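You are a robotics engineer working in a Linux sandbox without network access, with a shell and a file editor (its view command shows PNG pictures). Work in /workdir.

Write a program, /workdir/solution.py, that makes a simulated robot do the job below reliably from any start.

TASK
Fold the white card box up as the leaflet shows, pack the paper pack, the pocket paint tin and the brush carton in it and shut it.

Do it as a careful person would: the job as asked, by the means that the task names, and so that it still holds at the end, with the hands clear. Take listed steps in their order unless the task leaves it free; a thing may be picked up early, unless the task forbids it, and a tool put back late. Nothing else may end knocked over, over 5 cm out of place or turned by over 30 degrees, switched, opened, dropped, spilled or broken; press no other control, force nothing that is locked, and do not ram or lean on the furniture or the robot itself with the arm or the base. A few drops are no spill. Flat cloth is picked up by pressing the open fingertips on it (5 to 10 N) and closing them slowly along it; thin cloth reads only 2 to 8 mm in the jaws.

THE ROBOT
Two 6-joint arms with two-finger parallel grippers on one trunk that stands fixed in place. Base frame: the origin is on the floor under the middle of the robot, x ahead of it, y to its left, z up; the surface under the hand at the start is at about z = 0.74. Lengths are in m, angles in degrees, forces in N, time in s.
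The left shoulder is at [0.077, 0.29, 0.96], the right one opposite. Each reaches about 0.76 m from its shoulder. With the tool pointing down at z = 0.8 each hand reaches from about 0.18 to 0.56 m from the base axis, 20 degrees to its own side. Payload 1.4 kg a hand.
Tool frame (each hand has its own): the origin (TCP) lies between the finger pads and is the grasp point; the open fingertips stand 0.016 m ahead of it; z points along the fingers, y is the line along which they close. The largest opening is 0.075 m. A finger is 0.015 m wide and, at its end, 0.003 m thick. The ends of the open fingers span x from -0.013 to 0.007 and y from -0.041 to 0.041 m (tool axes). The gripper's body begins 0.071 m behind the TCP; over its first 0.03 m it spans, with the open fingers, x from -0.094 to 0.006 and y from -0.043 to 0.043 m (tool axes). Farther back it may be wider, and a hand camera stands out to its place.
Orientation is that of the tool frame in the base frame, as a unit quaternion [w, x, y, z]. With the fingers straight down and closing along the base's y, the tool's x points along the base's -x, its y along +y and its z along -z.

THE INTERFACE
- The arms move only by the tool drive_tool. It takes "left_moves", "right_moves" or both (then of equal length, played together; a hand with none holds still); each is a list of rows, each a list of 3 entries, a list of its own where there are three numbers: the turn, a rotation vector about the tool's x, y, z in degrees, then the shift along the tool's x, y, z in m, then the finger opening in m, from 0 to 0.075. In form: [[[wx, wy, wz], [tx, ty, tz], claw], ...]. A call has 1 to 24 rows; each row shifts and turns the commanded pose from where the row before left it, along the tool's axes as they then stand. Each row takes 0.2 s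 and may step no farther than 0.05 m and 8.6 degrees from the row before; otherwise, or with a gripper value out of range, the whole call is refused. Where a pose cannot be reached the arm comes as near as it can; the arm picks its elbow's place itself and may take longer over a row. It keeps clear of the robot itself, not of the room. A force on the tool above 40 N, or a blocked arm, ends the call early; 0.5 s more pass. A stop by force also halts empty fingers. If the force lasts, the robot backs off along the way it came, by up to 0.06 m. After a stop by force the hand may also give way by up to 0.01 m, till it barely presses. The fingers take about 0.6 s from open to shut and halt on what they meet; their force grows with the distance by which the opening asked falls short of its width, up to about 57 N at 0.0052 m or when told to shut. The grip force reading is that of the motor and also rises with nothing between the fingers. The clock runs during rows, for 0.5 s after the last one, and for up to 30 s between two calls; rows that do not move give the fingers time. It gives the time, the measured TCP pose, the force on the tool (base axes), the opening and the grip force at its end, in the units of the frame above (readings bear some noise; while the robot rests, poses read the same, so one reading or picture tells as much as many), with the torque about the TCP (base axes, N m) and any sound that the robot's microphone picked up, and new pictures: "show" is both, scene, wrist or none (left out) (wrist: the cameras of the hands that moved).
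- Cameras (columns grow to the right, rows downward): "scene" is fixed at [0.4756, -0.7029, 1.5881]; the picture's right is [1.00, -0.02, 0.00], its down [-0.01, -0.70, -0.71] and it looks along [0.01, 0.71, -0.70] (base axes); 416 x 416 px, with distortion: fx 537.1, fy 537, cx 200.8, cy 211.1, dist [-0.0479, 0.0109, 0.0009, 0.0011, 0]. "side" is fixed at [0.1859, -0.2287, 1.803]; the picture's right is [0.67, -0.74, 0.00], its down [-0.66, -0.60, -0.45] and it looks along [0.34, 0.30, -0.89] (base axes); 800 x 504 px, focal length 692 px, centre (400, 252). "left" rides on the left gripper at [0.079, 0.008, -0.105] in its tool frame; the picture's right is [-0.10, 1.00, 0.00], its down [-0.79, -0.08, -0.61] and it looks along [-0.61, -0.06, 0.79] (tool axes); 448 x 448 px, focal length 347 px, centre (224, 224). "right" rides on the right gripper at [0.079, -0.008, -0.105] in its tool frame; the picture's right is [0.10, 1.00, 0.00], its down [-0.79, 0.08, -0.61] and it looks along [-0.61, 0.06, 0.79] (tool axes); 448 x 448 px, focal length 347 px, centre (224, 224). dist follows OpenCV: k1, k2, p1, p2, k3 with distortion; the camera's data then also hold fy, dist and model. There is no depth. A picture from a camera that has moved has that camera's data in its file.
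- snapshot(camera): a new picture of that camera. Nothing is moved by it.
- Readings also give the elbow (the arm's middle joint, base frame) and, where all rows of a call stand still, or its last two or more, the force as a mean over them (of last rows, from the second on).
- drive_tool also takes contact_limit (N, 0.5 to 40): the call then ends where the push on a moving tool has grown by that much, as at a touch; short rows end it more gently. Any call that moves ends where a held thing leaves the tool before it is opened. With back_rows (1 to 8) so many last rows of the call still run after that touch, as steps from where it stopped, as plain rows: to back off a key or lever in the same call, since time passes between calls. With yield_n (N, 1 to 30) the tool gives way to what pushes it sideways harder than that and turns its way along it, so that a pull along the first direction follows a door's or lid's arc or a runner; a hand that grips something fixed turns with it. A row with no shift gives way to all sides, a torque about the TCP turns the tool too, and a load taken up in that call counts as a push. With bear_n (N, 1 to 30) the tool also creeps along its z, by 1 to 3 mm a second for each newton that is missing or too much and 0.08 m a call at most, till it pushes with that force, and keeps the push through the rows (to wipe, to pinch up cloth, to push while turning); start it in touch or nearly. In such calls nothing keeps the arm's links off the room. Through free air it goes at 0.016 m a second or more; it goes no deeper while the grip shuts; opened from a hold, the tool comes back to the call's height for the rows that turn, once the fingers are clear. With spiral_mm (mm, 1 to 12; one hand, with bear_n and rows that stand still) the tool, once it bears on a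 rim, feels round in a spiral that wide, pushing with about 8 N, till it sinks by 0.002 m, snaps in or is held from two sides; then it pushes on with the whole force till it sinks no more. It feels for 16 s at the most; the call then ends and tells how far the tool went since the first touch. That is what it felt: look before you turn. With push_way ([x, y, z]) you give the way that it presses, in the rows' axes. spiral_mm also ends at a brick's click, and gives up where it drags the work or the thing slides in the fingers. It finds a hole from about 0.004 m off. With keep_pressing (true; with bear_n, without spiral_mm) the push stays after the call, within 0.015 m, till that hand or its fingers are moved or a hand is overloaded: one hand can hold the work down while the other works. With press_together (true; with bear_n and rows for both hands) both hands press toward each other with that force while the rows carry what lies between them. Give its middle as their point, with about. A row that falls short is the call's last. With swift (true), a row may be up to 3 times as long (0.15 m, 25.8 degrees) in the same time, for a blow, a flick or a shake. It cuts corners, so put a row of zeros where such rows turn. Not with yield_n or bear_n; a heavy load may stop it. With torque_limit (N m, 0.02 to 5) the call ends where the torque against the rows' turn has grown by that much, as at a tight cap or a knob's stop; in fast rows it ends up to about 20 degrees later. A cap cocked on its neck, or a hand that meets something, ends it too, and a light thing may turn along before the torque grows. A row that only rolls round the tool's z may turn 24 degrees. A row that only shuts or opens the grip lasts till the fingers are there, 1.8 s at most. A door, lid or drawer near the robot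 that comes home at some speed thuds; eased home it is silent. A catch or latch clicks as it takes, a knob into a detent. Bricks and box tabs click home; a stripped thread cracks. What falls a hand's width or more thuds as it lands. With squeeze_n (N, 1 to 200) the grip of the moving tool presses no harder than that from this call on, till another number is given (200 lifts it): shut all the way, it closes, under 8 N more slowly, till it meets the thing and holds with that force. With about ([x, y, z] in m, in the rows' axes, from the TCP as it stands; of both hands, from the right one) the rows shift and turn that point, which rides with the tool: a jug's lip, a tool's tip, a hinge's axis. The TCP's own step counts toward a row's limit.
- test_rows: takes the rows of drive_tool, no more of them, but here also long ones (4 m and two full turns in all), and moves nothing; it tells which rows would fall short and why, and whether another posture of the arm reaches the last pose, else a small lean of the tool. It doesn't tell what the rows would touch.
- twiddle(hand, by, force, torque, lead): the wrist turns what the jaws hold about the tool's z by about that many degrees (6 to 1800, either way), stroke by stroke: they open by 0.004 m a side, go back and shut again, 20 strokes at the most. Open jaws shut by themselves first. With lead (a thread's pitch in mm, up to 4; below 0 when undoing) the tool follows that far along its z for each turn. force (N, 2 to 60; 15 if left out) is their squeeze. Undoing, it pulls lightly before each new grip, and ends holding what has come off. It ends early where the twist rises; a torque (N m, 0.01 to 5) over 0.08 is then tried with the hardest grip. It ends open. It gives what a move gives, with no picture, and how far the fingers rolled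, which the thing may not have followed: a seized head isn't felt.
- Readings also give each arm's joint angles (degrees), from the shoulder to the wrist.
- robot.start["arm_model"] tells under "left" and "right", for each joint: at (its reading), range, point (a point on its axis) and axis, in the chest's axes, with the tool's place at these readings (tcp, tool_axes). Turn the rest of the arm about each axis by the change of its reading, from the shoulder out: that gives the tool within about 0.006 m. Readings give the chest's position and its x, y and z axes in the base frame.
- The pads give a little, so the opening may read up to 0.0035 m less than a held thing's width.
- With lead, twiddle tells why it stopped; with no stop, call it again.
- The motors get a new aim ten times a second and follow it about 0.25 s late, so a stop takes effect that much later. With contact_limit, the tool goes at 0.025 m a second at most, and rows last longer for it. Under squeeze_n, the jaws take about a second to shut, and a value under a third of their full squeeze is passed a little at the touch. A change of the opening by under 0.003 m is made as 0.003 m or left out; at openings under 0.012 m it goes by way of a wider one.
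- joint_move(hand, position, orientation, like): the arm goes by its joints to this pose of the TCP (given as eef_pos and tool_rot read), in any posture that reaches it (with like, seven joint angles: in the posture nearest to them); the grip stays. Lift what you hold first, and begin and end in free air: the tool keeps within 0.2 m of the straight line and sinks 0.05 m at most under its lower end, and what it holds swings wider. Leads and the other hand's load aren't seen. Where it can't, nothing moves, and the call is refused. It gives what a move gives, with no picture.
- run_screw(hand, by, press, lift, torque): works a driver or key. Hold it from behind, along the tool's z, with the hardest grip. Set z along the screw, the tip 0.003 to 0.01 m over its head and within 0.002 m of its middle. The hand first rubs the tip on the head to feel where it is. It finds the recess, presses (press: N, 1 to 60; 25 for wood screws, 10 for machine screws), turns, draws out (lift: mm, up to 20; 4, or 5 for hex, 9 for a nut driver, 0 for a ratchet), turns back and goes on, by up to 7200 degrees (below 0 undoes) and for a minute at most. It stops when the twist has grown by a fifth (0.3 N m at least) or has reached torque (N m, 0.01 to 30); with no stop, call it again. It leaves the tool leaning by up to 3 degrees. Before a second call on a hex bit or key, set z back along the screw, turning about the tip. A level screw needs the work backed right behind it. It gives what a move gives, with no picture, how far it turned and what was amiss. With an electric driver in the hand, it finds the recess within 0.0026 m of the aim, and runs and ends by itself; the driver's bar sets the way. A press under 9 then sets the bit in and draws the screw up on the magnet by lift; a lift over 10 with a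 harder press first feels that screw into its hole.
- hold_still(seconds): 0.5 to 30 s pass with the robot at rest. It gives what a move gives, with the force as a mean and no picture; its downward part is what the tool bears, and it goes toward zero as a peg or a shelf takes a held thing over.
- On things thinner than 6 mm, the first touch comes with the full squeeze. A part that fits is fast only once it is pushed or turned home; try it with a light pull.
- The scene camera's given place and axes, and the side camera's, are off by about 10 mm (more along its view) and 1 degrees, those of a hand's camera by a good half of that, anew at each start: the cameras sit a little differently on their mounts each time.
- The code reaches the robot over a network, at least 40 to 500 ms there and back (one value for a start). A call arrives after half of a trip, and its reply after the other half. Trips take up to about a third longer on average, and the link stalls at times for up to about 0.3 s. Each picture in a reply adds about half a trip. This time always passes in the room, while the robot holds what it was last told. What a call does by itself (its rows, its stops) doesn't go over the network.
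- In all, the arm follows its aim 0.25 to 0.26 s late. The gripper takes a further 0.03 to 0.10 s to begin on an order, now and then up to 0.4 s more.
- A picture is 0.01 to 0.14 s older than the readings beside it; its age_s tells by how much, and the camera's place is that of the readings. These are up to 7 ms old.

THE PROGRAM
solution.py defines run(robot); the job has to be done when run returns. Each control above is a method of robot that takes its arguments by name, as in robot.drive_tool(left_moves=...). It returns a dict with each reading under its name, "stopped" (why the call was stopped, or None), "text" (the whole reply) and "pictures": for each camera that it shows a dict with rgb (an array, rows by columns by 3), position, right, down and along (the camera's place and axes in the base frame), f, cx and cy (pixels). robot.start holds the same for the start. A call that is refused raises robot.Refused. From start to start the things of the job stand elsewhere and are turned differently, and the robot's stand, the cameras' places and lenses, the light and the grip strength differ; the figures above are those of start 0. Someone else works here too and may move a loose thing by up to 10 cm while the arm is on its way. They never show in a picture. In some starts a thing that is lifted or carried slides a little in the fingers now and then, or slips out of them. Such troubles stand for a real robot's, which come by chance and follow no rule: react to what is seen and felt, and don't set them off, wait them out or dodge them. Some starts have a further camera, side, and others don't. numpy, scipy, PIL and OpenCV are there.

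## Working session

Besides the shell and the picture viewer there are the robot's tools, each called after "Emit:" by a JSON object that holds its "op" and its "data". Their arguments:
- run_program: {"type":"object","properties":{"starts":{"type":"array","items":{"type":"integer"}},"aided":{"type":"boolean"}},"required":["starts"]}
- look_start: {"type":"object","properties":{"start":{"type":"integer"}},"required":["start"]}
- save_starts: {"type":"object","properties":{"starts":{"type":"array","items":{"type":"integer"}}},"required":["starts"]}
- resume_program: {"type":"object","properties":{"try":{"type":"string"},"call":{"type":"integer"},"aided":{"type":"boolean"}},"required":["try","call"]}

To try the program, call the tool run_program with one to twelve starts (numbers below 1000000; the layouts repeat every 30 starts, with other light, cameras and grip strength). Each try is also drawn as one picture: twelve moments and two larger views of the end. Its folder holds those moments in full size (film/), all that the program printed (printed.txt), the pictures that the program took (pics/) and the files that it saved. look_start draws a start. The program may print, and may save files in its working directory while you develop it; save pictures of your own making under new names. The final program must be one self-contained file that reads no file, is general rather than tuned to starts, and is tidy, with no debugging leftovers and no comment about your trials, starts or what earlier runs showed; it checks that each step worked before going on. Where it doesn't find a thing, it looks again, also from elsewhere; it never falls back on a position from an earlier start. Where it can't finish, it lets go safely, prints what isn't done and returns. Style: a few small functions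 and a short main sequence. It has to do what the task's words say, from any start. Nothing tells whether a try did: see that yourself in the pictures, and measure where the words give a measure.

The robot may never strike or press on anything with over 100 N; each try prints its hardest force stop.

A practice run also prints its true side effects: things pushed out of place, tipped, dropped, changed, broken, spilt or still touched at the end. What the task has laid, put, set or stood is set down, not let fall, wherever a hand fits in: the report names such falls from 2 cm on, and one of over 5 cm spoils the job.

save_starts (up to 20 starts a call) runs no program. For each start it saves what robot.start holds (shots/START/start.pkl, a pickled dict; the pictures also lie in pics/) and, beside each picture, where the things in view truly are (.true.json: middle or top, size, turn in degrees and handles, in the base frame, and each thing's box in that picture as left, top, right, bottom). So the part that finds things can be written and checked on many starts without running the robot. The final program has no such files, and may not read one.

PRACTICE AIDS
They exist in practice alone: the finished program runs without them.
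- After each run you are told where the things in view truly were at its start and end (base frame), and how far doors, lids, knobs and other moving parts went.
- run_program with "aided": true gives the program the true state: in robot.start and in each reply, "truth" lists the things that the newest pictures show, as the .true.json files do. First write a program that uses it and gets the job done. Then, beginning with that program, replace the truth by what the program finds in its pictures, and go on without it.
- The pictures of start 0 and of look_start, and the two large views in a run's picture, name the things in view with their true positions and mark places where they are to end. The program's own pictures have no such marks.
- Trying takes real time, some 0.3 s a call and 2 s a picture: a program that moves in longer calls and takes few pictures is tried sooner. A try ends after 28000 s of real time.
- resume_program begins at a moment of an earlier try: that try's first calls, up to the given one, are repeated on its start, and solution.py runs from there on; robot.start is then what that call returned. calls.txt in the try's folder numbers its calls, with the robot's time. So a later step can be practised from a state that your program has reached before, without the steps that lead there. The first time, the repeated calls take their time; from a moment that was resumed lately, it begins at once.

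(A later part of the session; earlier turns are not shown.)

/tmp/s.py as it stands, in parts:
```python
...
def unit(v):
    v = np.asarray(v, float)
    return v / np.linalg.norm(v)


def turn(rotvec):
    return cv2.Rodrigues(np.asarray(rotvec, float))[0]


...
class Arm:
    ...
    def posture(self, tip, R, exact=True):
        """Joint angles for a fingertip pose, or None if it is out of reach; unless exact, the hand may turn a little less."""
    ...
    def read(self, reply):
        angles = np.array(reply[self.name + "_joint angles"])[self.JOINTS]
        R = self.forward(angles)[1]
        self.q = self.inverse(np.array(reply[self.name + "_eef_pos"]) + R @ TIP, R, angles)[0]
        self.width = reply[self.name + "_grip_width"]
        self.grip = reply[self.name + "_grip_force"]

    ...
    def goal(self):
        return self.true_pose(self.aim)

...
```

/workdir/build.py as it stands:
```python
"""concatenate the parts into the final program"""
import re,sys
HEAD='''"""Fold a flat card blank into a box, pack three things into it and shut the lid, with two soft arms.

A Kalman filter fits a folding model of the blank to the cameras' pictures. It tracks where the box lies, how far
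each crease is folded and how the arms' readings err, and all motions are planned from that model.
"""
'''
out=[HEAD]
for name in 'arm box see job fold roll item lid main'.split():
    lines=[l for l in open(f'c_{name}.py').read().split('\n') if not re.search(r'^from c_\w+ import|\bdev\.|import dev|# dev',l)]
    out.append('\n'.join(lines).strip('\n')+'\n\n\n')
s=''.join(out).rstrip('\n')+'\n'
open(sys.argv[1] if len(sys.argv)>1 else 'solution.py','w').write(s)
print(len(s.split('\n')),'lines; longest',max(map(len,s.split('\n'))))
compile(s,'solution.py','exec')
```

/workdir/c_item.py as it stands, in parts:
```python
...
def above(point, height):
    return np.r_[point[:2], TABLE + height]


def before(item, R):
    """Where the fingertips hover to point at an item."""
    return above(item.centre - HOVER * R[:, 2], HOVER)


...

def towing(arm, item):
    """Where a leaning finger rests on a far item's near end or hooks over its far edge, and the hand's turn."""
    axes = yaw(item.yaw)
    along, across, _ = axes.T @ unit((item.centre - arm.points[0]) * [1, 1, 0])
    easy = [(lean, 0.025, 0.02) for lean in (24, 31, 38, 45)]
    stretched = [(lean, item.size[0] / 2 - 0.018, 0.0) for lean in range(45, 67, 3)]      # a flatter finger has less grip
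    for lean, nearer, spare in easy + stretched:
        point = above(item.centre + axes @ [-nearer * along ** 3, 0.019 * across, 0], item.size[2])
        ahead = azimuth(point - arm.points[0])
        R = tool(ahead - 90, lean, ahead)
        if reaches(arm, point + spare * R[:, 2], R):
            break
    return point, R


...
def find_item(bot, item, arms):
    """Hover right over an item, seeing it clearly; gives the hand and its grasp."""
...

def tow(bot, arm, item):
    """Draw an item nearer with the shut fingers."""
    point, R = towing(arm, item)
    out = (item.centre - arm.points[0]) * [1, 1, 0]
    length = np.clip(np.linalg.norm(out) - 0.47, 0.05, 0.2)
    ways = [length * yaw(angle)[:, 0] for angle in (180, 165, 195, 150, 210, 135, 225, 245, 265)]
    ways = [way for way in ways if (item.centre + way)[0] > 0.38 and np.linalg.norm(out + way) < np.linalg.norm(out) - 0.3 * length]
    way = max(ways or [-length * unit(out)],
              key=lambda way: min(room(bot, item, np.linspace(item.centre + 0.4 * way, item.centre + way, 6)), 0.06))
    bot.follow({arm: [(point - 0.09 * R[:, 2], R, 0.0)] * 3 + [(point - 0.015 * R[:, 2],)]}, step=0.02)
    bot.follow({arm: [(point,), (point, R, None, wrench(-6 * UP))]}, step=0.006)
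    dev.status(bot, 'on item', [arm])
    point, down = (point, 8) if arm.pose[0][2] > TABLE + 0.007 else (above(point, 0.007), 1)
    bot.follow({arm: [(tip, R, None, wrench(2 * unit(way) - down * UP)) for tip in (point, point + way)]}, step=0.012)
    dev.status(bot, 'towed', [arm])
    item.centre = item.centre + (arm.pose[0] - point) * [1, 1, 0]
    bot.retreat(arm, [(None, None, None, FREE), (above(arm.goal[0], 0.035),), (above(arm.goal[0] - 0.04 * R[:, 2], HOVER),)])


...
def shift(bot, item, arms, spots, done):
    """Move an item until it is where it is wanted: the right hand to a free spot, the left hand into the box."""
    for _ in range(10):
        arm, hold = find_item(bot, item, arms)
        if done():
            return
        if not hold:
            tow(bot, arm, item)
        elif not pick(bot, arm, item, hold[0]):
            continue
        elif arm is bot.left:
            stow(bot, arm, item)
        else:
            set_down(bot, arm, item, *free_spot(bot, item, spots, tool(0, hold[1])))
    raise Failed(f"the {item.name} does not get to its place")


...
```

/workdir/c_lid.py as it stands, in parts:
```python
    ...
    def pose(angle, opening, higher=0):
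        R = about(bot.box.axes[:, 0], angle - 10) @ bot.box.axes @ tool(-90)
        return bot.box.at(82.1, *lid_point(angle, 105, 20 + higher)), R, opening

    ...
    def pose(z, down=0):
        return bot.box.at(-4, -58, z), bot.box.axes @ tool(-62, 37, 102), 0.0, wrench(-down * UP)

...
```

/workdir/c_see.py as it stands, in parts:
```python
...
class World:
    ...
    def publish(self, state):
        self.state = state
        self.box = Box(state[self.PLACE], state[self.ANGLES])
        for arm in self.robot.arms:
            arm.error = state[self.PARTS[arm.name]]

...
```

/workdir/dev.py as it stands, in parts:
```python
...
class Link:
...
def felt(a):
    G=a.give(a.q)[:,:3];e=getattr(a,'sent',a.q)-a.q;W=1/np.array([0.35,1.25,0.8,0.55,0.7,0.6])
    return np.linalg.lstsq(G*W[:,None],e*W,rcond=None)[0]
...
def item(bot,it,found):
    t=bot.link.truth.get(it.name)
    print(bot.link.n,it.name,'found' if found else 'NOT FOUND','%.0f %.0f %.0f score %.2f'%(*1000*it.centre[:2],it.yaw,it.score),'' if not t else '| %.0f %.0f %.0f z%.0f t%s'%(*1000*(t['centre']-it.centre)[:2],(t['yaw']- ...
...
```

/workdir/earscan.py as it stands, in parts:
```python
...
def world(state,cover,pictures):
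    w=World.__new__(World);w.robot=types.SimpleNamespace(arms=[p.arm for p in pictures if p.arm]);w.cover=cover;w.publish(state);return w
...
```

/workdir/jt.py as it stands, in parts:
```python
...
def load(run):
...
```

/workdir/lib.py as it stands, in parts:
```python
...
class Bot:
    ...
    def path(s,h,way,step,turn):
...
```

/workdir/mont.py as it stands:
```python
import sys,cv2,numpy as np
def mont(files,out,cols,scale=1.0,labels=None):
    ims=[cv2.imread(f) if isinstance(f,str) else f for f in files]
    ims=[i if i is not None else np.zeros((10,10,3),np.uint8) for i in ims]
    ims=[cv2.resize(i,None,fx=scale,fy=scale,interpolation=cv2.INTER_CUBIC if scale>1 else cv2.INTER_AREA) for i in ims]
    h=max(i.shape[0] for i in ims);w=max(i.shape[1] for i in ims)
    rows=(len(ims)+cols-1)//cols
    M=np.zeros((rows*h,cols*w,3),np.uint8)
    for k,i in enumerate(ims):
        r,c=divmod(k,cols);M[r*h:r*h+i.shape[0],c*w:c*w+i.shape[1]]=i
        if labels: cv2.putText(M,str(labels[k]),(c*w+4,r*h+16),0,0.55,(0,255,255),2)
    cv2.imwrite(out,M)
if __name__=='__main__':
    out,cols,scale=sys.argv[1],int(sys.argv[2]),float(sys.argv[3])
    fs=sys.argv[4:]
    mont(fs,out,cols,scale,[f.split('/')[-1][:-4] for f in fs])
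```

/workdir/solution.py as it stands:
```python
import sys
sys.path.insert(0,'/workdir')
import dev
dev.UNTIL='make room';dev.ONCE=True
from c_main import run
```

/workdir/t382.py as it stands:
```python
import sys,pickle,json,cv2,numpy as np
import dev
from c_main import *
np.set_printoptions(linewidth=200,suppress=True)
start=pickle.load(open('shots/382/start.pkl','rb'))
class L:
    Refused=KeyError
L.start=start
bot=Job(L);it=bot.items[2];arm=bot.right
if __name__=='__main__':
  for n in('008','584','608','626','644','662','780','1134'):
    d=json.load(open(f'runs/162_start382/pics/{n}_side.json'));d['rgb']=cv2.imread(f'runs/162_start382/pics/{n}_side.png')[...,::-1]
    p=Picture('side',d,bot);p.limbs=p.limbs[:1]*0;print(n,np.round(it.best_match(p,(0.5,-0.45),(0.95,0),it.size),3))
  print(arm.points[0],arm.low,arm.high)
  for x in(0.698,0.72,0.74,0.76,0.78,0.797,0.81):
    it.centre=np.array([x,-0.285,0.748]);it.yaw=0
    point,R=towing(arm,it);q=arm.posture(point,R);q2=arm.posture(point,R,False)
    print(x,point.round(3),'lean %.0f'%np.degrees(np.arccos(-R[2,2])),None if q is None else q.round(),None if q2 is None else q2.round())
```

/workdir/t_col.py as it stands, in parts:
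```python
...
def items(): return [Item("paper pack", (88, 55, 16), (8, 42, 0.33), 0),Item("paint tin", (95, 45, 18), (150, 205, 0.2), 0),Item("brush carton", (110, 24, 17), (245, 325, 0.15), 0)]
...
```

Emit:
{"op": "run_program", "data": {"starts": [382]}}

```text
start 382: the program ran to its end; ended at 137 s after 72 calls; force stops 0; side effects: none; picture: runs/165_start382/film.png
truly, at the start (base frame, m): white card box middle [0.505, 0.028, 0.741], turned 20.0 degrees; paper pack middle [0.567, -0.235, 0.748], turned -63.0 degrees; white card box inside top [0.504, 0.03, 0.743], turned 20.0 degrees; pocket paint tin middle [0.429, -0.227, 0.749], turned 159.0 degrees; brush carton middle [0.698, -0.277, 0.748], turned 180.0 degrees; white card box left back ear middle [0.366, 0.086, 0.741], turned to 0.0 degrees (shut 90.0, open 0.0); white card box left side middle [0.399, -0.009, 0.741], turned to 0.0 degrees (shut 90.0, open 0.0); white card box left lid wing middle [0.342, 0.184, 0.741], turned to 0.0 degrees (shut 90.0, open 0.0); white card box left front ear middle [0.434, -0.106, 0.741], turned to -0.0 degrees (shut 90.0, open 0.0); white card box back wall middle [0.47, 0.124, 0.741], turned to -0.0 degrees (shut 90.0, open 0.0); white card box lid middle [0.438, 0.215, 0.741], turned to 0.0 degrees (shut 90.0, open 0.0); white card box inner wall middle [0.558, -0.121, 0.741], turned to 0.0 degrees (shut 90.0, open 0.0); white card box wall top middle [0.548, -0.095, 0.741], turned to -0.0 degrees (shut 90.0, open 0.0); white card box front wall middle [0.539, -0.068, 0.741], turned to -0.0 degrees (shut 90.0, open 0.0); white card box lid flap middle [0.407, 0.301, 0.741], turned to 0.0 degrees (shut 90.0, open 0.0); white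 card box right back ear middle [0.576, 0.161, 0.741], turned to 0.0 degrees (shut 90.0, open 0.0)
truly, at the end (base frame, m): white card box middle [0.42, 0.183, 0.742], turned -1.0 degrees; paper pack middle [0.567, -0.235, 0.748], turned -63.0 degrees; white card box inside top [0.42, 0.185, 0.743], turned -1.0 degrees; pocket paint tin middle [0.429, -0.227, 0.749], turned 159.0 degrees; brush carton middle [0.698, -0.277, 0.748], turned 180.0 degrees; white card box left lid wing middle [0.322, 0.386, 0.742], turned to 0.0 degrees (shut 90.0, open 0.0); white card box left back ear middle [0.318, 0.286, 0.76], turned to 0.0 degrees (shut 90.0, open 0.0); white card box lid flap middle [0.424, 0.473, 0.742], turned to 0.0 degrees (shut 90.0, open 0.0); white card box lid middle [0.423, 0.381, 0.741], turned to 0.0 degrees (shut 90.0, open 0.0); white card box back wall middle [0.421, 0.285, 0.742], turned to -0.0 degrees (shut 90.0, open 0.0); white card box left side middle [0.317, 0.185, 0.76], turned to 48.6 degrees (shut 90.0, open 0.0); white card box right lid wing middle [0.524, 0.383, 0.742], turned to 0.2 degrees (shut 90.0, open 0.0); white page block middle [0.584, 0.566, 0.801], turned 0.0 degrees; white card box right back ear middle [0.533, 0.283, 0.742], turned to 0.0 degrees (shut 90.0, open 0.0)
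truly, parts that move: white card box left back ear turns from 90 (shut) to 0 (open) degrees: 0 at the start, 0 to 0 on the way, 0 at the end; white card box left side turns from 90 (shut) to 0 (open) degrees: 0 at the start, 0 to 88.2 on the way, 48.6 at the end; white card box left lid wing turns from 90 (shut) to 0 (open) degrees: 0 at the start, 0 to 0 on the way, 0 at the end; white card box left front ear turns from 90 (shut) to 0 (open) degrees: -0 at the start, -0 to -0 on the way, -0 at the end; white card box back wall turns from 90 (shut) to 0 (open) degrees: -0 at the start, -0 to 0.1 on the way, -0 at the end; white card box lid turns from 90 (shut) to 0 (open) degrees: 0 at the start, 0 to 0 on the way, 0 at the end; white card box inner wall turns from 90 (shut) to 0 (open) degrees: 0 at the start, 0 to 0 on the way, 0 at the end; white card box wall top turns from 90 (shut) to 0 (open) degrees: -0 at the start, -0 to -0 on the way, 0 at the end
```

```bash
cd /workdir && cat > test_tow.py <<'E'
import sys,pickle
sys.path.insert(0,'/workdir')
import dev
from c_main import *
import c_item
def run(robot):
    robot=dev.Link(robot,609);bot=Job(robot)
    A,extra,I,truth,x,P=pickle.load(open('/workdir/runs/165_start382/state_72.pkl','rb'))
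    bot.__dict__.update(extra);bot.world.cover=P;bot.world.publish(x)
    for a in bot.arms: a.adrift=True
    it=bot.items[2];it.centre=np.array([0.792,-0.288,0.748]);arm=bot.right
    old=dev.status
    def status(bot,t='',arms=None):
        for n in('right','side'): bot.link.snapshot(camera=n)
        print(bot.link.n,t,'tip',(1000*arm.pose[0]).round(),'goal',(1000*arm.goal[0]).round(),'felt',dev.felt(arm).round(),'q',arm.q.round(1),'F',bot.reply['right_ft_force'],bot.link.truth['brush carton']['centre'])
    dev.status=status
    for k in range(2):
        a,hold=find_item(bot,it,[arm])
        if hold: break
        tow(bot,arm,it)
E
cp test_tow.py solution.py
```

```text
(no output)
```

Emit:
{"op": "resume_program", "data": {"try": "162_start382", "call": 609, "aided": true}}

```text
start 382: the program ran to its end; ended at 1218 s after 36 calls; force stops 0; side effects: none; picture: runs/166_start382/film.png
truly, at the start (base frame, m): white card box middle [0.505, 0.028, 0.741], turned 20.0 degrees; paper pack middle [0.567, -0.235, 0.748], turned -63.0 degrees; white card box inside top [0.504, 0.03, 0.743], turned 20.0 degrees; pocket paint tin middle [0.429, -0.227, 0.749], turned 159.0 degrees; brush carton middle [0.698, -0.277, 0.748], turned 180.0 degrees; white card box left back ear middle [0.366, 0.086, 0.741], turned to 0.0 degrees (shut 90.0, open 0.0); white card box left side middle [0.399, -0.009, 0.741], turned to 0.0 degrees (shut 90.0, open 0.0); white card box left lid wing middle [0.342, 0.184, 0.741], turned to 0.0 degrees (shut 90.0, open 0.0); white card box left front ear middle [0.434, -0.106, 0.741], turned to -0.0 degrees (shut 90.0, open 0.0); white card box back wall middle [0.47, 0.124, 0.741], turned to -0.0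 degrees (shut 90.0, open 0.0); white card box lid middle [0.438, 0.215, 0.741], turned to 0.0 degrees (shut 90.0, open 0.0); white card box inner wall middle [0.558, -0.121, 0.741], turned to 0.0 degrees (shut 90.0, open 0.0); white card box wall top middle [0.548, -0.095, 0.741], turned to -0.0 degrees (shut 90.0, open 0.0); white card box front wall middle [0.539, -0.068, 0.741], turned to -0.0 degrees (shut 90.0, open 0.0); white card box lid flap middle [0.407, 0.301, 0.741], turned to 0.0 degrees (shut 90.0, open 0.0); white card box right back ear middle [0.576, 0.161, 0.741], turned to 0.0 degrees (shut 90.0, open 0.0)
truly, at the end (base frame, m): white card box middle [0.417, 0.185, 0.741], turned -5.0 degrees; paper pack middle [0.399, 0.222, 0.751], turned -4.0 degrees; white card box inside top [0.417, 0.187, 0.743], turned -5.0 degrees; pocket paint tin middle [0.393, 0.162, 0.752], turned 175.0 degrees; brush carton middle [0.679, -0.285, 0.748], turned -6.0 degrees; white card box left lid wing middle [0.35, 0.392, 0.761], turned to 85.6 degrees (shut 90.0, open 0.0); white card box lid flap middle [0.439, 0.464, 0.759], turned to 59.3 degrees (shut 90.0, open 0.0); white card box left back ear middle [0.364, 0.266, 0.767], turned to 83.8 degrees (shut 90.0, open 0.0); white card box lid middle [0.433, 0.382, 0.741], turned to -0.0 degrees (shut 90.0, open 0.0); white card box left side middle [0.33, 0.192, 0.767], turned to 88.8 degrees (shut 90.0, open 0.0); white card box back wall middle [0.425, 0.286, 0.741], turned to 0.0 degrees (shut 90.0, open 0.0); white card box right lid wing middle [0.514, 0.379, 0.761], turned to 92.3 degrees (shut 90.0, open 0.0); white card box right front ear middle [0.469, 0.107, 0.767], turned to 89.6 degrees (shut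 90.0, open 0.0); white card box wall top middle [0.411, 0.112, 0.792], turned to 83.0 degrees (shut 90.0, open 0.0); white card box front wall middle [0.411, 0.108, 0.767], turned to 89.5 degrees (shut 90.0, open 0.0); white card box right back ear middle [0.482, 0.253, 0.767], turned to 90.3 degrees (shut 90.0, open 0.0)
truly, parts that move: white card box left back ear turns from 90 (shut) to 0 (open) degrees: 0 at the start, -3.1 to 160.8 on the way, 83.8 at the end; white card box left side turns from 90 (shut) to 0 (open) degrees: 0 at the start, 0 to 136 on the way, 88.8 at the end; white card box left lid wing turns from 90 (shut) to 0 (open) degrees: 0 at the start, 0 to 152.4 on the way, 85.6 at the end; white card box left front ear turns from 90 (shut) to 0 (open) degrees: -0 at the start, -3.1 to 153.6 on the way, 89.6 at the end; white card box back wall turns from 90 (shut) to 0 (open) degrees: -0 at the start, -1.2 to 2.4 on the way, 0 at the end; white card box lid turns from 90 (shut) to 0 (open) degrees: 0 at the start, -0.9 to 1.1 on the way, -0 at the end; white card box inner wall turns from 90 (shut) to 0 (open) degrees: 0 at the start, 0 to 123.5 on the way, 96.1 at the end; white card box wall top turns from 90 (shut) to 0 (open) degrees: -0 at the start, -0.1 to 85.8 on the way, 83 at the end
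```

```bash
cd /workdir && head -30 runs/166_start382/log.txt; ls runs/166_start382/pics/*right.png | xargs -n1 basename | tr '\n' ' '; python3 mont.py /tmp/a.png 5 0.8 $(ls runs/166_start382/pics/*right.png | head -10)
```

```text
612 brush carton found 792 -270 0 score 1.69 | 5 -21 -1 z8 t0
614 brush carton found 786 -268 177 score 1.64 | 11 -23 2 z8 t0
618 on item tip [ 746. -268.  749.] goal [ 750. -264.  757.] felt [ 2.  1. -8.] q [-3.3 75.5 48.8 13.  86.7 85.5] F [-7.1, -0.1, 7.7] [0.797, -0.291, 0.748]
621 towed tip [ 534. -268.  737.] goal [ 550. -264.  757.] felt [-8. -1.  2.] q [ -4.2  41.9 125.  -26.4  86.9  83.9] F [5.3, -0.1, 1.7] [0.797, -0.291, 0.748]
624 brush carton NOT FOUND 570 -272 177 score 0.34 | 227 -19 2 z8 t0
635 brush carton found 790 -268 0 score 1.65 | 7 -23 -1 z8 t0
637 brush carton found 794 -270 0 score 1.68 | 3 -21 -1 z8 t0
641 on item tip [ 753. -272.  751.] goal [ 757. -269.  757.] felt [ 1.  1. -8.] q [-3.7 77.7 44.3 14.9 86.6 85.7] F [-4.9, 0.6, 6.1] [0.797, -0.291, 0.748]
644 towed tip [ 542. -271.  737.] goal [ 557. -269.  757.] felt [-10.  -2.   4.] q [ -4.4  42.7 122.9 -25.3  86.9  83.8] F [5.1, 0.2, 3.0] [0.679, -0.285, 0.748]
670_right.png 673_right.png 676_right.png 679_right.png 683_right.png 694_right.png 696_right.png 699_right.png 702_right.png 
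```

View /tmp/a.png

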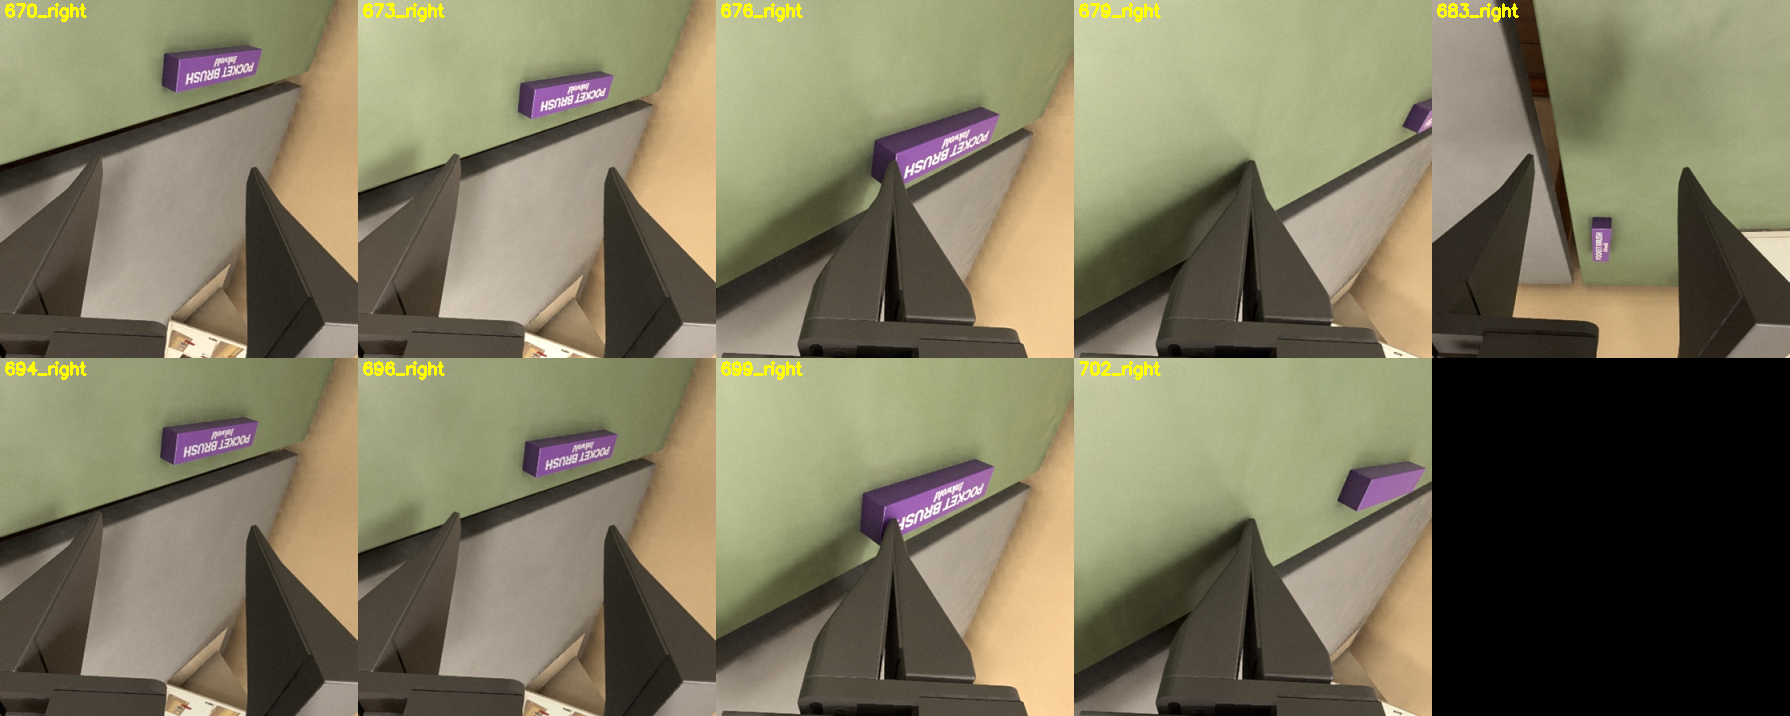

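```bash
cd /workdir && python3 - <<'E'
s=open('c_item.py').read()
s=s.replace('''def towing(arm, item):
    """Where a leaning finger rests on a far item's near end or hooks over its far edge, and the hand's turn."""
    axes = yaw(item.yaw)
    along, across, _ = axes.T @ unit((item.centre - arm.points[0]) * [1, 1, 0])
    easy = [(lean, 0.025, 0.02) for lean in (24, 31, 38, 45)]
''','''def towing(arm, item, farther=0.0):
    """Where a leaning finger rests on a far item's near end or hooks over its far edge, and the hand's turn."""
    axes, out = yaw(item.yaw), unit((item.centre - arm.points[0]) * [1, 1, 0])
    along, across, _ = axes.T @ out
    easy = [(lean, 0.025, 0.02) for lean in (24, 31, 38, 45)] + [(lean, 0.025, 0.0) for lean in (45, 48)]
''')
s=s.replace("above(item.centre + axes @ [-nearer","above(item.centre + farther * out + axes @ [-nearer")
s=s.replace('''def tow(bot, arm, item):
    """Draw an item nearer with the shut fingers."""
    point, R = towing(arm, item)''','''def tow(bot, arm, item, tried):
    """Draw an item nearer with the shut fingers, which reach farther over it when they have tried before."""
    point, R = towing(arm, item, 0.006 * (tried % 4))''')
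s=s.replace('''    for _ in range(10):
        arm, hold = find_item''','''    for tried in range(10):
        arm, hold = find_item''').replace("            tow(bot, arm, item)\n","            tow(bot, arm, item, tried)\n")
open('c_item.py','w').write(s)
s=open('test_tow.py').read()
s=s.replace("tow(bot,arm,it)","tow(bot,arm,it,k+K)").replace("import c_item","K=0")
open('test_tow.py','w').write(s)
from t382 import *
for x in(0.76,0.78,0.797,0.81,0.83):
  for f in(0,0.006,0.012,0.018):
    it.centre=np.array([x,-0.285,0.748]);it.yaw=0
    point,R=towing(arm,it,f);q=arm.posture(point,R)
    print(x,'margin %.0f lean %.0f'%(1000*(point[0]-x+0.055),np.degrees(np.arccos(-R[2,2]))),None if q is None else q[2].round(),end=' | ')
  print()
E
cp test_tow.py solution.py
```

```text
0.76 margin 30 lean 45 59.0 | 0.76 margin 36 lean 45 56.0 | 0.76 margin 42 lean 45 52.0 | 0.76 margin 48 lean 45 47.0 | 
0.78 margin 30 lean 45 46.0 | 0.78 margin 36 lean 45 40.0 | 0.78 margin 42 lean 48 43.0 | 0.78 margin 48 lean 48 37.0 | 
0.797 margin 30 lean 48 38.0 | 0.797 margin 24 lean 45 35.0 | 0.797 margin 30 lean 48 38.0 | 0.797 margin 36 lean 51 40.0 | 
0.81 margin 18 lean 48 37.0 | 0.81 margin 24 lean 51 39.0 | 0.81 margin 30 lean 54 40.0 | 0.81 margin 36 lean 57 41.0 | 
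0.83 margin 18 lean 57 39.0 | 0.83 margin 24 lean 60 38.0 | 0.83 margin 30 lean 63 37.0 | 0.83 margin 36 lean 66 34.0 | 
```

Emit:
{"op": "resume_program", "data": {"try": "162_start382", "call": 609, "aided": true}}

```text
start 382: the program ran to its end; ended at 1185 s after 17 calls; force stops 0; side effects: none; picture: runs/167_start382/film.png
truly, at the start (base frame, m): white card box middle [0.505, 0.028, 0.741], turned 20.0 degrees; paper pack middle [0.567, -0.235, 0.748], turned -63.0 degrees; white card box inside top [0.504, 0.03, 0.743], turned 20.0 degrees; pocket paint tin middle [0.429, -0.227, 0.749], turned 159.0 degrees; brush carton middle [0.698, -0.277, 0.748], turned 180.0 degrees; white card box left back ear middle [0.366, 0.086, 0.741], turned to 0.0 degrees (shut 90.0, open 0.0); white card box left side middle [0.399, -0.009, 0.741], turned to 0.0 degrees (shut 90.0, open 0.0); white card box left lid wing middle [0.342, 0.184, 0.741], turned to 0.0 degrees (shut 90.0, open 0.0); white card box left front ear middle [0.434, -0.106, 0.741], turned to -0.0 degrees (shut 90.0, open 0.0); white card box back wall middle [0.47, 0.124, 0.741], turned to -0.0 degrees (shut 90.0, open 0.0); white card box lid middle [0.438, 0.215, 0.741], turned to 0.0 degrees (shut 90.0, open 0.0); white card box inner wall middle [0.558, -0.121, 0.741], turned to 0.0 degrees (shut 90.0, open 0.0); white card box wall top middle [0.548, -0.095, 0.741], turned to -0.0 degrees (shut 90.0, open 0.0); white card box front wall middle [0.539, -0.068, 0.741], turned to -0.0 degrees (shut 90.0, open 0.0); white card box lid flap middle [0.407, 0.301, 0.741], turned to 0.0 degrees (shut 90.0, open 0.0); white card box right back ear middle [0.576,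 0.161, 0.741], turned to 0.0 degrees (shut 90.0, open 0.0)
truly, at the end (base frame, m): white card box middle [0.417, 0.185, 0.741], turned -5.0 degrees; paper pack middle [0.399, 0.222, 0.751], turned -4.0 degrees; white card box inside top [0.417, 0.187, 0.743], turned -5.0 degrees; pocket paint tin middle [0.393, 0.162, 0.752], turned 175.0 degrees; brush carton middle [0.603, -0.278, 0.748], turned 179.0 degrees; white card box left lid wing middle [0.35, 0.392, 0.761], turned to 85.6 degrees (shut 90.0, open 0.0); white card box lid flap middle [0.439, 0.464, 0.759], turned to 59.3 degrees (shut 90.0, open 0.0); white card box left back ear middle [0.364, 0.266, 0.767], turned to 83.8 degrees (shut 90.0, open 0.0); white card box lid middle [0.433, 0.382, 0.741], turned to -0.0 degrees (shut 90.0, open 0.0); white card box left side middle [0.33, 0.192, 0.767], turned to 88.8 degrees (shut 90.0, open 0.0); white card box back wall middle [0.425, 0.286, 0.741], turned to 0.0 degrees (shut 90.0, open 0.0); white card box right lid wing middle [0.514, 0.379, 0.761], turned to 92.3 degrees (shut 90.0, open 0.0); white card box right back ear middle [0.482, 0.253, 0.767], turned to 90.3 degrees (shut 90.0, open 0.0); white card box wall top middle [0.411, 0.112, 0.792], turned to 83.0 degrees (shut 90.0, open 0.0); white card box front wall middle [0.411, 0.108, 0.767], turned to 89.5 degrees (shut 90.0, open 0.0); white page block middle [0.584, 0.566, 0.801], turned 0.0 degrees
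truly, parts that move: white card box left back ear turns from 90 (shut) to 0 (open) degrees: 0 at the start, 0 to 83.8 on the way, 83.8 at the end; white card box left side turns from 90 (shut) to 0 (open) degrees: 0 at the start, 0 to 88.8 on the way, 88.8 at the end; white card box left lid wing turns from 90 (shut) to 0 (open) degrees: 0 at the start, 0 to 85.6 on the way, 85.6 at the end; white card box left front ear turns from 90 (shut) to 0 (open) degrees: -0 at the start, -0 to -0 on the way, -0 at the end; white card box back wall turns from 90 (shut) to 0 (open) degrees: -0 at the start, -0 to -0 on the way, 0 at the end; white card box lid turns from 90 (shut) to 0 (open) degrees: 0 at the start, 0 to 0 on the way, -0 at the end; white card box inner wall turns from 90 (shut) to 0 (open) degrees: 0 at the start, 0 to 96.1 on the way, 96.1 at the end; white card box wall top turns from 90 (shut) to 0 (open) degrees: -0 at the start, -0 to 83 on the way, 83 at the end
```

```bash
cd /workdir && head -12 runs/167_start382/log.txt; sed 's/^K=0/K=2/' test_tow.py > solution.py
```

```text
612 brush carton found 792 -270 0 score 1.67 | 5 -21 -1 z8 t0
614 brush carton found 790 -268 0 score 1.64 | 7 -23 -1 z8 t0
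618 on item tip [ 762. -270.  750.] goal [ 765. -267.  757.] felt [ 2.  1. -9.] q [-3.5 82.2 34.9 19.9 86.5 85.7] F [-5.9, -0.2, 7.1] [0.797, -0.291, 0.748]
621 towed tip [ 561. -268.  752.] goal [ 565. -267.  757.] felt [-7. -1. -2.] q [ -4.3  42.8 120.2 -25.6  85.8  84.5] F [4.4, -0.1, 4.9] [0.605, -0.278, 0.748]
624 brush carton found 598 -266 0 score 1.68 | 5 -12 -1 z8 t0
626 brush carton found 598 -266 0 score 1.68 | 5 -12 -1 z8 t0
```

Emit:
{"op": "resume_program", "data": {"try": "162_start382", "call": 609, "aided": true}}

```text
start 382: the program ran to its end; ended at 1185 s after 17 calls; force stops 0; side effects: none; picture: runs/168_start382/film.png
truly, at the start (base frame, m): white card box middle [0.505, 0.028, 0.741], turned 20.0 degrees; paper pack middle [0.567, -0.235, 0.748], turned -63.0 degrees; white card box inside top [0.504, 0.03, 0.743], turned 20.0 degrees; pocket paint tin middle [0.429, -0.227, 0.749], turned 159.0 degrees; brush carton middle [0.698, -0.277, 0.748], turned 180.0 degrees; white card box left back ear middle [0.366, 0.086, 0.741], turned to 0.0 degrees (shut 90.0, open 0.0); white card box left side middle [0.399, -0.009, 0.741], turned to 0.0 degrees (shut 90.0, open 0.0); white card box left lid wing middle [0.342, 0.184, 0.741], turned to 0.0 degrees (shut 90.0, open 0.0); white card box left front ear middle [0.434, -0.106, 0.741], turned to -0.0 degrees (shut 90.0, open 0.0); white card box back wall middle [0.47, 0.124, 0.741], turned to -0.0 degrees (shut 90.0, open 0.0); white card box lid middle [0.438, 0.215, 0.741], turned to 0.0 degrees (shut 90.0, open 0.0); white card box inner wall middle [0.558, -0.121, 0.741], turned to 0.0 degrees (shut 90.0, open 0.0); white card box wall top middle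 [0.548, -0.095, 0.741], turned to -0.0 degrees (shut 90.0, open 0.0); white card box front wall middle [0.539, -0.068, 0.741], turned to -0.0 degrees (shut 90.0, open 0.0); white card box lid flap middle [0.407, 0.301, 0.741], turned to 0.0 degrees (shut 90.0, open 0.0); white card box right back ear middle [0.576, 0.161, 0.741], turned to 0.0 degrees (shut 90.0, open 0.0)
truly, at the end (base frame, m): white card box middle [0.417, 0.185, 0.741], turned -5.0 degrees; paper pack middle [0.399, 0.222, 0.751], turned -4.0 degrees; white card box inside top [0.417, 0.187, 0.743], turned -5.0 degrees; pocket paint tin middle [0.393, 0.162, 0.752], turned 175.0 degrees; brush carton middle [0.604, -0.278, 0.748], turned 179.0 degrees; white card box left lid wing middle [0.35, 0.392, 0.761], turned to 85.6 degrees (shut 90.0, open 0.0); white card box lid flap middle [0.439, 0.464, 0.759], turned to 59.3 degrees (shut 90.0, open 0.0); white card box left back ear middle [0.364, 0.266, 0.767], turned to 83.8 degrees (shut 90.0, open 0.0); white card box lid middle [0.433, 0.382, 0.741], turned to -0.0 degrees (shut 90.0, open 0.0); white card box left side middle [0.33, 0.192, 0.767], turned to 88.8 degrees (shut 90.0, open 0.0); white card box back wall middle [0.425, 0.286, 0.741], turned to 0.0 degrees (shut 90.0, open 0.0); white card box right lid wing middle [0.514, 0.379, 0.761], turned to 92.3 degrees (shut 90.0, open 0.0); white card box right back ear middle [0.482, 0.253, 0.767], turned to 90.3 degrees (shut 90.0, open 0.0); white card box wall top middle [0.411, 0.112, 0.792], turned to 83.0 degrees (shut 90.0, open 0.0); white card box front wall middle [0.411, 0.108, 0.767], turned to 89.5 degrees (shut 90.0, open 0.0); white page block middle [0.584, 0.566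, 0.801], turned 0.0 degrees
truly, parts that move: white card box left back ear turns from 90 (shut) to 0 (open) degrees: 0 at the start, 0 to 83.8 on the way, 83.8 at the end; white card box left side turns from 90 (shut) to 0 (open) degrees: 0 at the start, 0 to 88.8 on the way, 88.8 at the end; white card box left lid wing turns from 90 (shut) to 0 (open) degrees: 0 at the start, 0 to 85.6 on the way, 85.6 at the end; white card box left front ear turns from 90 (shut) to 0 (open) degrees: -0 at the start, -0 to -0 on the way, -0 at the end; white card box back wall turns from 90 (shut) to 0 (open) degrees: -0 at the start, -0 to -0 on the way, 0 at the end; white card box lid turns from 90 (shut) to 0 (open) degrees: 0 at the start, 0 to 0 on the way, -0 at the end; white card box inner wall turns from 90 (shut) to 0 (open) degrees: 0 at the start, 0 to 96.1 on the way, 96.1 at the end; white card box wall top turns from 90 (shut) to 0 (open) degrees: -0 at the start, -0 to 83 on the way, 83 at the end
```

```bash
cd /workdir && head -12 runs/168_start382/log.txt
```

```text
612 brush carton found 792 -270 0 score 1.67 | 5 -21 -1 z8 t0
614 brush carton found 790 -268 0 score 1.64 | 7 -23 -1 z8 t0
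618 on item tip [ 762. -270.  750.] goal [ 765. -267.  757.] felt [ 3.  1. -9.] q [-3.5 82.4 34.3 20.5 86.5 85.7] F [-5.8, -0.7, 7.2] [0.798, -0.291, 0.748]
621 towed tip [ 561. -267.  752.] goal [ 565. -267.  757.] felt [-9. -2.  0.] q [ -4.1  42.8 120.4 -26.   86.3  84.7] F [4.5, 0.1, 4.8] [0.605, -0.278, 0.748]
624 brush carton found 598 -266 0 score 1.71 | 6 -12 -1 z8 t0
626 brush carton found 598 -266 0 score 1.69 | 6 -12 -1 z8 t0
```

```bash
cd /workdir && python3 build.py && cp solution.py sol_169.py && diff sol_162.py solution.py | grep '^>' ; grep -n -i "dev\b\|open(\|pickle\|truth" solution.py | head
```

```text
1951 lines; longest 132
>         darker = dark + 0.33 * (np.percentile(window[:70], 30) - dark) - window
>         _, labels = cv2.connectedComponents((darker > 0).astype(np.uint8))
>         rows, columns = np.nonzero(labels == np.bincount(labels.ravel(), darker.ravel()).argmax())
>         """Tie a hand's camera to its fingertips, unless they are seen where they cannot be."""
>         miss, weight = seen.ravel() - pixels(error), np.linalg.inv(H @ self.cover @ H.T + 0.5 * np.eye(4))
>         if miss @ weight @ miss < 150:
>             gain = self.cover @ H.T @ weight
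>             self.cover = self.cover - gain @ H @ self.cover
>             self.publish(self.state + gain @ miss)
> def towing(arm, item, farther=0.0):
>     axes, out = yaw(item.yaw), unit((item.centre - arm.points[0]) * [1, 1, 0])
>     along, across, _ = axes.T @ out
>     easy = [(lean, 0.025, 0.02) for lean in (24, 31, 38, 45)] + [(lean, 0.025, 0.0) for lean in (45, 48)]
>         point = above(item.centre + farther * out + axes @ [-nearer * along ** 3, 0.019 * across, 0], item.size[2])
> def tow(bot, arm, item, tried):
>     """Draw an item nearer with the shut fingers, which reach farther over it when they have tried before."""
>     point, R = towing(arm, item, 0.006 * (tried % 4))
>     for tried in range(10):
>             tow(bot, arm, item, tried)
```

Emit:
{"op": "run_program", "data": {"starts": [383,384,385,386,387,388,389,390,391,392,393,394]}}

```text
start 383: the program ran to its end; ended at 1262 s after 647 calls; force stops 0; side effects: none; picture: runs/169_start383/film.png
truly, at the start (base frame, m): white card box middle [0.468, 0.125, 0.741], turned -13.0 degrees; paper pack middle [0.417, -0.144, 0.748], turned -81.0 degrees; white card box inside top [0.469, 0.127, 0.743], turned -13.0 degrees; pocket paint tin middle [0.304, -0.169, 0.749], turned -117.0 degrees; brush carton middle [0.553, -0.114, 0.748], turned -78.0 degrees; white card box left side middle [0.359, 0.151, 0.741], turned to 0.0 degrees (shut 90.0, open 0.0); white card box left front ear middle [0.336, 0.051, 0.741], turned to -0.0 degrees (shut 90.0, open 0.0); white card box left back ear middle [0.382, 0.249, 0.741], turned to 0.0 degrees (shut 90.0, open 0.0); white card box front wall middle [0.445, 0.026, 0.741], turned to -0.0 degrees (shut 90.0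, open 0.0); white card box wall top middle [0.439, -0.001, 0.741], turned to -0.0 degrees (shut 90.0, open 0.0); white card box inner wall middle [0.432, -0.029, 0.741], turned to -0.0 degrees (shut 90.0, open 0.0); white card box back wall middle [0.491, 0.225, 0.741], turned to -0.0 degrees (shut 90.0, open 0.0); white card box left lid wing middle [0.415, 0.345, 0.741], turned to 0.0 degrees (shut 90.0, open 0.0); white card box right side middle [0.577, 0.1, 0.741], turned to 0.0 degrees (shut 90.0, open 0.0); white card box right front ear middle [0.554, 0.0, 0.741], turned to -0.0 degrees (shut 90.0, open 0.0); white card box lid middle [0.513, 0.319, 0.741], turned to 0.0 degrees (shut 90.0, open 0.0)
truly, at the end (base frame, m): white card box middle [0.395, 0.154, 0.741], turned 1.0 degrees; white card box inside top [0.395, 0.156, 0.743], turned 1.0 degrees; pocket paint tin middle [0.369, 0.128, 0.752], turned -179.0 degrees; brush carton middle [0.446, 0.163, 0.751], turned 91.0 degrees; brass thumb nut middle [0.319, 0.65, 0.746], turned -90.0 degrees; brass thumb nut middle [0.319, 0.71, 0.746], turned -90.0 degrees; white card box left back ear middle [0.335, 0.227, 0.767], turned to 90.2 degrees (shut 90.0, open 0.0); white page block middle [0.484, 0.616, 0.801], turned 0.0 degrees; white card box back wall middle [0.394, 0.232, 0.767], turned to 88.1 degrees (shut 90.0, open 0.0); blue divider middle [0.49, 0.661, 0.801], turned 0.0 degrees; white card box left lid wing middle [0.312, 0.158, 0.769], turned to 87.9 degrees (shut 90.0, open 0.0); white card box left side middle [0.308, 0.153, 0.767], turned to 89.6 degrees (shut 90.0, open 0.0); brown page block middle [0.484, 0.704, 0.801], turned 0.0 degrees; slotted block middle [0.484, 0.66, 0.753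], turned -90.0 degrees; white card box right back ear middle [0.452, 0.229, 0.767], turned to 89.5 degrees (shut 90.0, open 0.0); white card box lid middle [0.395, 0.161, 0.788], turned to 94.4 degrees (shut 90.0, open 0.0)
truly, parts that move: white card box left side turns from 90 (shut) to 0 (open) degrees: 0 at the start, 0 to 138.9 on the way, 89.6 at the end; white card box left front ear turns from 90 (shut) to 0 (open) degrees: -0 at the start, -9 to 154.1 on the way, 89.6 at the end; white card box left back ear turns from 90 (shut) to 0 (open) degrees: 0 at the start, -8.9 to 160 on the way, 90.2 at the end; white card box front wall turns from 90 (shut) to 0 (open) degrees: -0 at the start, -1.3 to 91.6 on the way, 89.5 at the end; white card box wall top turns from 90 (shut) to 0 (open) degrees: -0 at the start, -0.1 to 93.1 on the way, 93 at the end; white card box inner wall turns from 90 (shut) to 0 (open) degrees: -0 at the start, -0 to 122.2 on the way, 87.4 at the end; white card box back wall turns from 90 (shut) to 0 (open) degrees: -0 at the start, -1.3 to 90.6 on the way, 88.1 at the end; white card box left lid wing turns from 90 (shut) to 0 (open) degrees: 0 at the start, 0 to 153.9 on the way, 87.9 at the end
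The box is folded, packed and shut.

start 384: the program ran to its end; ended at 1232 s after 655 calls; force stops 0; side effects: none; picture: runs/169_start384/film.png
truly, at the start (base frame, m): white card box middle [0.546, 0.135, 0.741], turned 18.0 degrees; paper pack middle [0.465, -0.123, 0.748], turned 62.0 degrees; white card box inside top [0.545, 0.137, 0.743], turned 18.0 degrees; pocket paint tin middle [0.41, -0.244, 0.749], turned 6.0 degrees; brush carton middle [0.727, -0.155, 0.748], turned -144.0 degrees; white card box left back ear middle [0.408, 0.197, 0.741], turned to 0.0 degrees (shut 90.0, open 0.0); white card box left side middle [0.439, 0.101, 0.741], turned to 0.0 degrees (shut 90.0, open 0.0); white card box left lid wing middle [0.388, 0.296, 0.741], turned to 0.0 degrees (shut 90.0, open 0.0); white card box back wall middle [0.514, 0.232, 0.741], turned to -0.0 degrees (shut 90.0, open 0.0); white card box lid middle [0.485, 0.324, 0.741], turned to 0.0 degrees (shut 90.0, open 0.0); white card box left front ear middle [0.471, 0.003, 0.741], turned to -0.0 degrees (shut 90.0, open 0.0); white card box front wall middle [0.577, 0.038, 0.741], turned to -0.0 degrees (shut 90.0, open 0.0); white card box lid flap middle [0.457, 0.411, 0.741], turned to 0.0 degrees (shut 90.0, open 0.0); white card box wall top middle [0.586, 0.011, 0.741], turned to -0.0 degrees (shut 90.0, open 0.0); white card box right back ear middle [0.621, 0.266, 0.741], turned to 0.0 degrees (shut 90.0, open 0.0); white card box right lid wing middle [0.58, 0.358, 0.741], turned to 0.0 degrees (shut 90.0, open 0.0)
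truly, at the end (base frame, m): white card box middle [0.42, 0.145, 0.741], turned -1.0 degrees; paper pack middle [0.398, 0.181, 0.751], turned -1.0 degrees; white card box inside top [0.42, 0.147, 0.743], turned -1.0 degrees; pocket paint tin middle [0.396, 0.119, 0.752], turned -1.0 degrees; brush carton middle [0.467, 0.143, 0.751], turned 89.0 degrees; white card box left back ear middle [0.363, 0.22, 0.767], turned to 89.7 degrees (shut 90.0, open 0.0); brass thumb nut middle [0.419, 0.65, 0.746], turned -90.0 degrees; white card box back wall middle [0.421, 0.223, 0.767], turned to 87.6 degrees (shut 90.0, open 0.0); brass thumb nut middle [0.419, 0.71, 0.746], turned -90.0 degrees; white card box left lid wing middle [0.338, 0.152, 0.769], turned to 88.9 degrees (shut 90.0, open 0.0); white card box left side middle [0.333, 0.147, 0.767], turned to 89.7 degrees (shut 90.0, open 0.0); white card box right back ear middle [0.48, 0.218, 0.767], turned to 89.9 degrees (shut 90.0, open 0.0); white card box lid middle [0.42, 0.152, 0.788], turned to 94.9 degrees (shut 90.0, open 0.0); white page block middle [0.584, 0.616, 0.801], turned 0.0 degrees
truly, parts that move: white card box left back ear turns from 90 (shut) to 0 (open) degrees: 0 at the start, -5.3 to 160.3 on the way, 89.7 at the end; white card box left side turns from 90 (shut) to 0 (open) degrees: 0 at the start, 0 to 137.1 on the way, 89.7 at the end; white card box left lid wing turns from 90 (shut) to 0 (open) degrees: 0 at the start, 0 to 155.1 on the way, 88.9 at the end; white card box back wall turns from 90 (shut) to 0 (open) degrees: -0 at the start, -1.2 to 90.5 on the way, 87.6 at the end; white card box lid turns from 90 (shut) to 0 (open) degrees: 0 at the start, -1.3 to 95 on the way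, 94.9 at the end; white card box left front ear turns from 90 (shut) to 0 (open) degrees: -0 at the start, -5.3 to 153.4 on the way, 89.6 at the end; white card box front wall turns from 90 (shut) to 0 (open) degrees: -0 at the start, -1.7 to 90.9 on the way, 89.5 at the end; white card box lid flap turns from 90 (shut) to 0 (open) degrees: 0 at the start, 0 to 105.9 on the way, 84.9 at the end
The box is folded, packed and shut.

start 385: the program ran to its end; ended at 1228 s after 639 calls; force stops 1, the hardest at 40 N; side effects: none; picture: runs/169_start385/film.png
truly, at the start (base frame, m): white card box middle [0.542, 0.153, 0.741], turned 38.0 degrees; paper pack middle [0.565, -0.253, 0.748], turned -2.0 degrees; white card box inside top [0.541, 0.155, 0.743], turned 38.0 degrees; pocket paint tin middle [0.426, -0.149, 0.749], turned 88.0 degrees; brush carton middle [0.58, -0.134, 0.748], turned 121.0 degrees; white card box left back ear middle [0.392, 0.163, 0.741], turned to 0.0 degrees (shut 90.0, open 0.0); white card box left lid wing middle [0.338, 0.248, 0.741], turned to 0.0 degrees (shut 90.0, open 0.0); white card box left side middle [0.455, 0.084, 0.741], turned to 0.0 degrees (shut 90.0, open 0.0); white card box back wall middle [0.479, 0.233, 0.741], turned to -0.0 degrees (shut 90.0, open 0.0); white card box lid middle [0.419, 0.309, 0.741], turned to -0.0 degrees (shut 90.0, open 0.0); white card box lid flap middle [0.362, 0.381, 0.741], turned to 0.0 degrees (shut 90.0, open 0.0); white card box left front ear middle [0.519, 0.004, 0.741], turned to -0.0 degrees (shut 90.0, open 0.0); white card box right lid wing middle [0.496, 0.374, 0.741], turned to 0.0 degrees (shut 90.0, open 0.0); white card box right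 back ear middle [0.567, 0.302, 0.741], turned to 0.0 degrees (shut 90.0, open 0.0); white card box front wall middle [0.606, 0.074, 0.741], turned to -0.0 degrees (shut 90.0, open 0.0); white card box wall top middle [0.623, 0.051, 0.741], turned to -0.0 degrees (shut 90.0, open 0.0)
truly, at the end (base frame, m): white card box middle [0.405, 0.135, 0.741], turned -2.0 degrees; paper pack middle [0.383, 0.172, 0.751], turned -3.0 degrees; white card box inside top [0.405, 0.136, 0.743], turned -2.0 degrees; pocket paint tin middle [0.381, 0.113, 0.752], turned -3.0 degrees; brush carton middle [0.452, 0.134, 0.751], turned 88.0 degrees; brass thumb nut middle [0.419, 0.6, 0.746], turned -90.0 degrees; white card box left back ear middle [0.349, 0.21, 0.767], turned to 89.8 degrees (shut 90.0, open 0.0); white card box back wall middle [0.408, 0.212, 0.767], turned to 87.6 degrees (shut 90.0, open 0.0); white card box left lid wing middle [0.322, 0.143, 0.769], turned to 88.6 degrees (shut 90.0, open 0.0); white card box left side middle [0.318, 0.138, 0.767], turned to 89.7 degrees (shut 90.0, open 0.0); white card box right back ear middle [0.466, 0.206, 0.767], turned to 89.4 degrees (shut 90.0, open 0.0); white card box lid middle [0.405, 0.142, 0.788], turned to 94.9 degrees (shut 90.0, open 0.0); white page block middle [0.584, 0.566, 0.801], turned 0.0 degrees; blue divider middle [0.59, 0.611, 0.801], turned 0.0 degrees
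truly, parts that move: white card box left back ear turns from 90 (shut) to 0 (open) degrees: 0 at the start, -2.5 to 160.1 on the way, 89.8 at the end; white card box left lid wing turns from 90 (shut) to 0 (open) degrees: 0 at the start, 0 to 152.8 on the way, 88.6 at the end; white card box left side turns from 90 (shut) to 0 (open) degrees: 0 at the start, 0 to 135.7 on the way, 89.7 at the end; white card box back wall turns from 90 (shut) to 0 (open) degrees: -0 at the start, -1.5 to 90.6 on the way, 87.6 at the end; white card box lid turns from 90 (shut) to 0 (open) degrees: -0 at the start, -0.8 to 95 on the way, 94.9 at the end; white card box lid flap turns from 90 (shut) to 0 (open) degrees: 0 at the start, 0 to 104.7 on the way, 83.3 at the end; white card box left front ear turns from 90 (shut) to 0 (open) degrees: -0 at the start, -2.5 to 154.2 on the way, 89.6 at the end; white card box right lid wing turns from 90 (shut) to 0 (open) degrees: 0 at the start, 0 to 161.4 on the way, 89.8 at the end
The box is folded, packed and shut.

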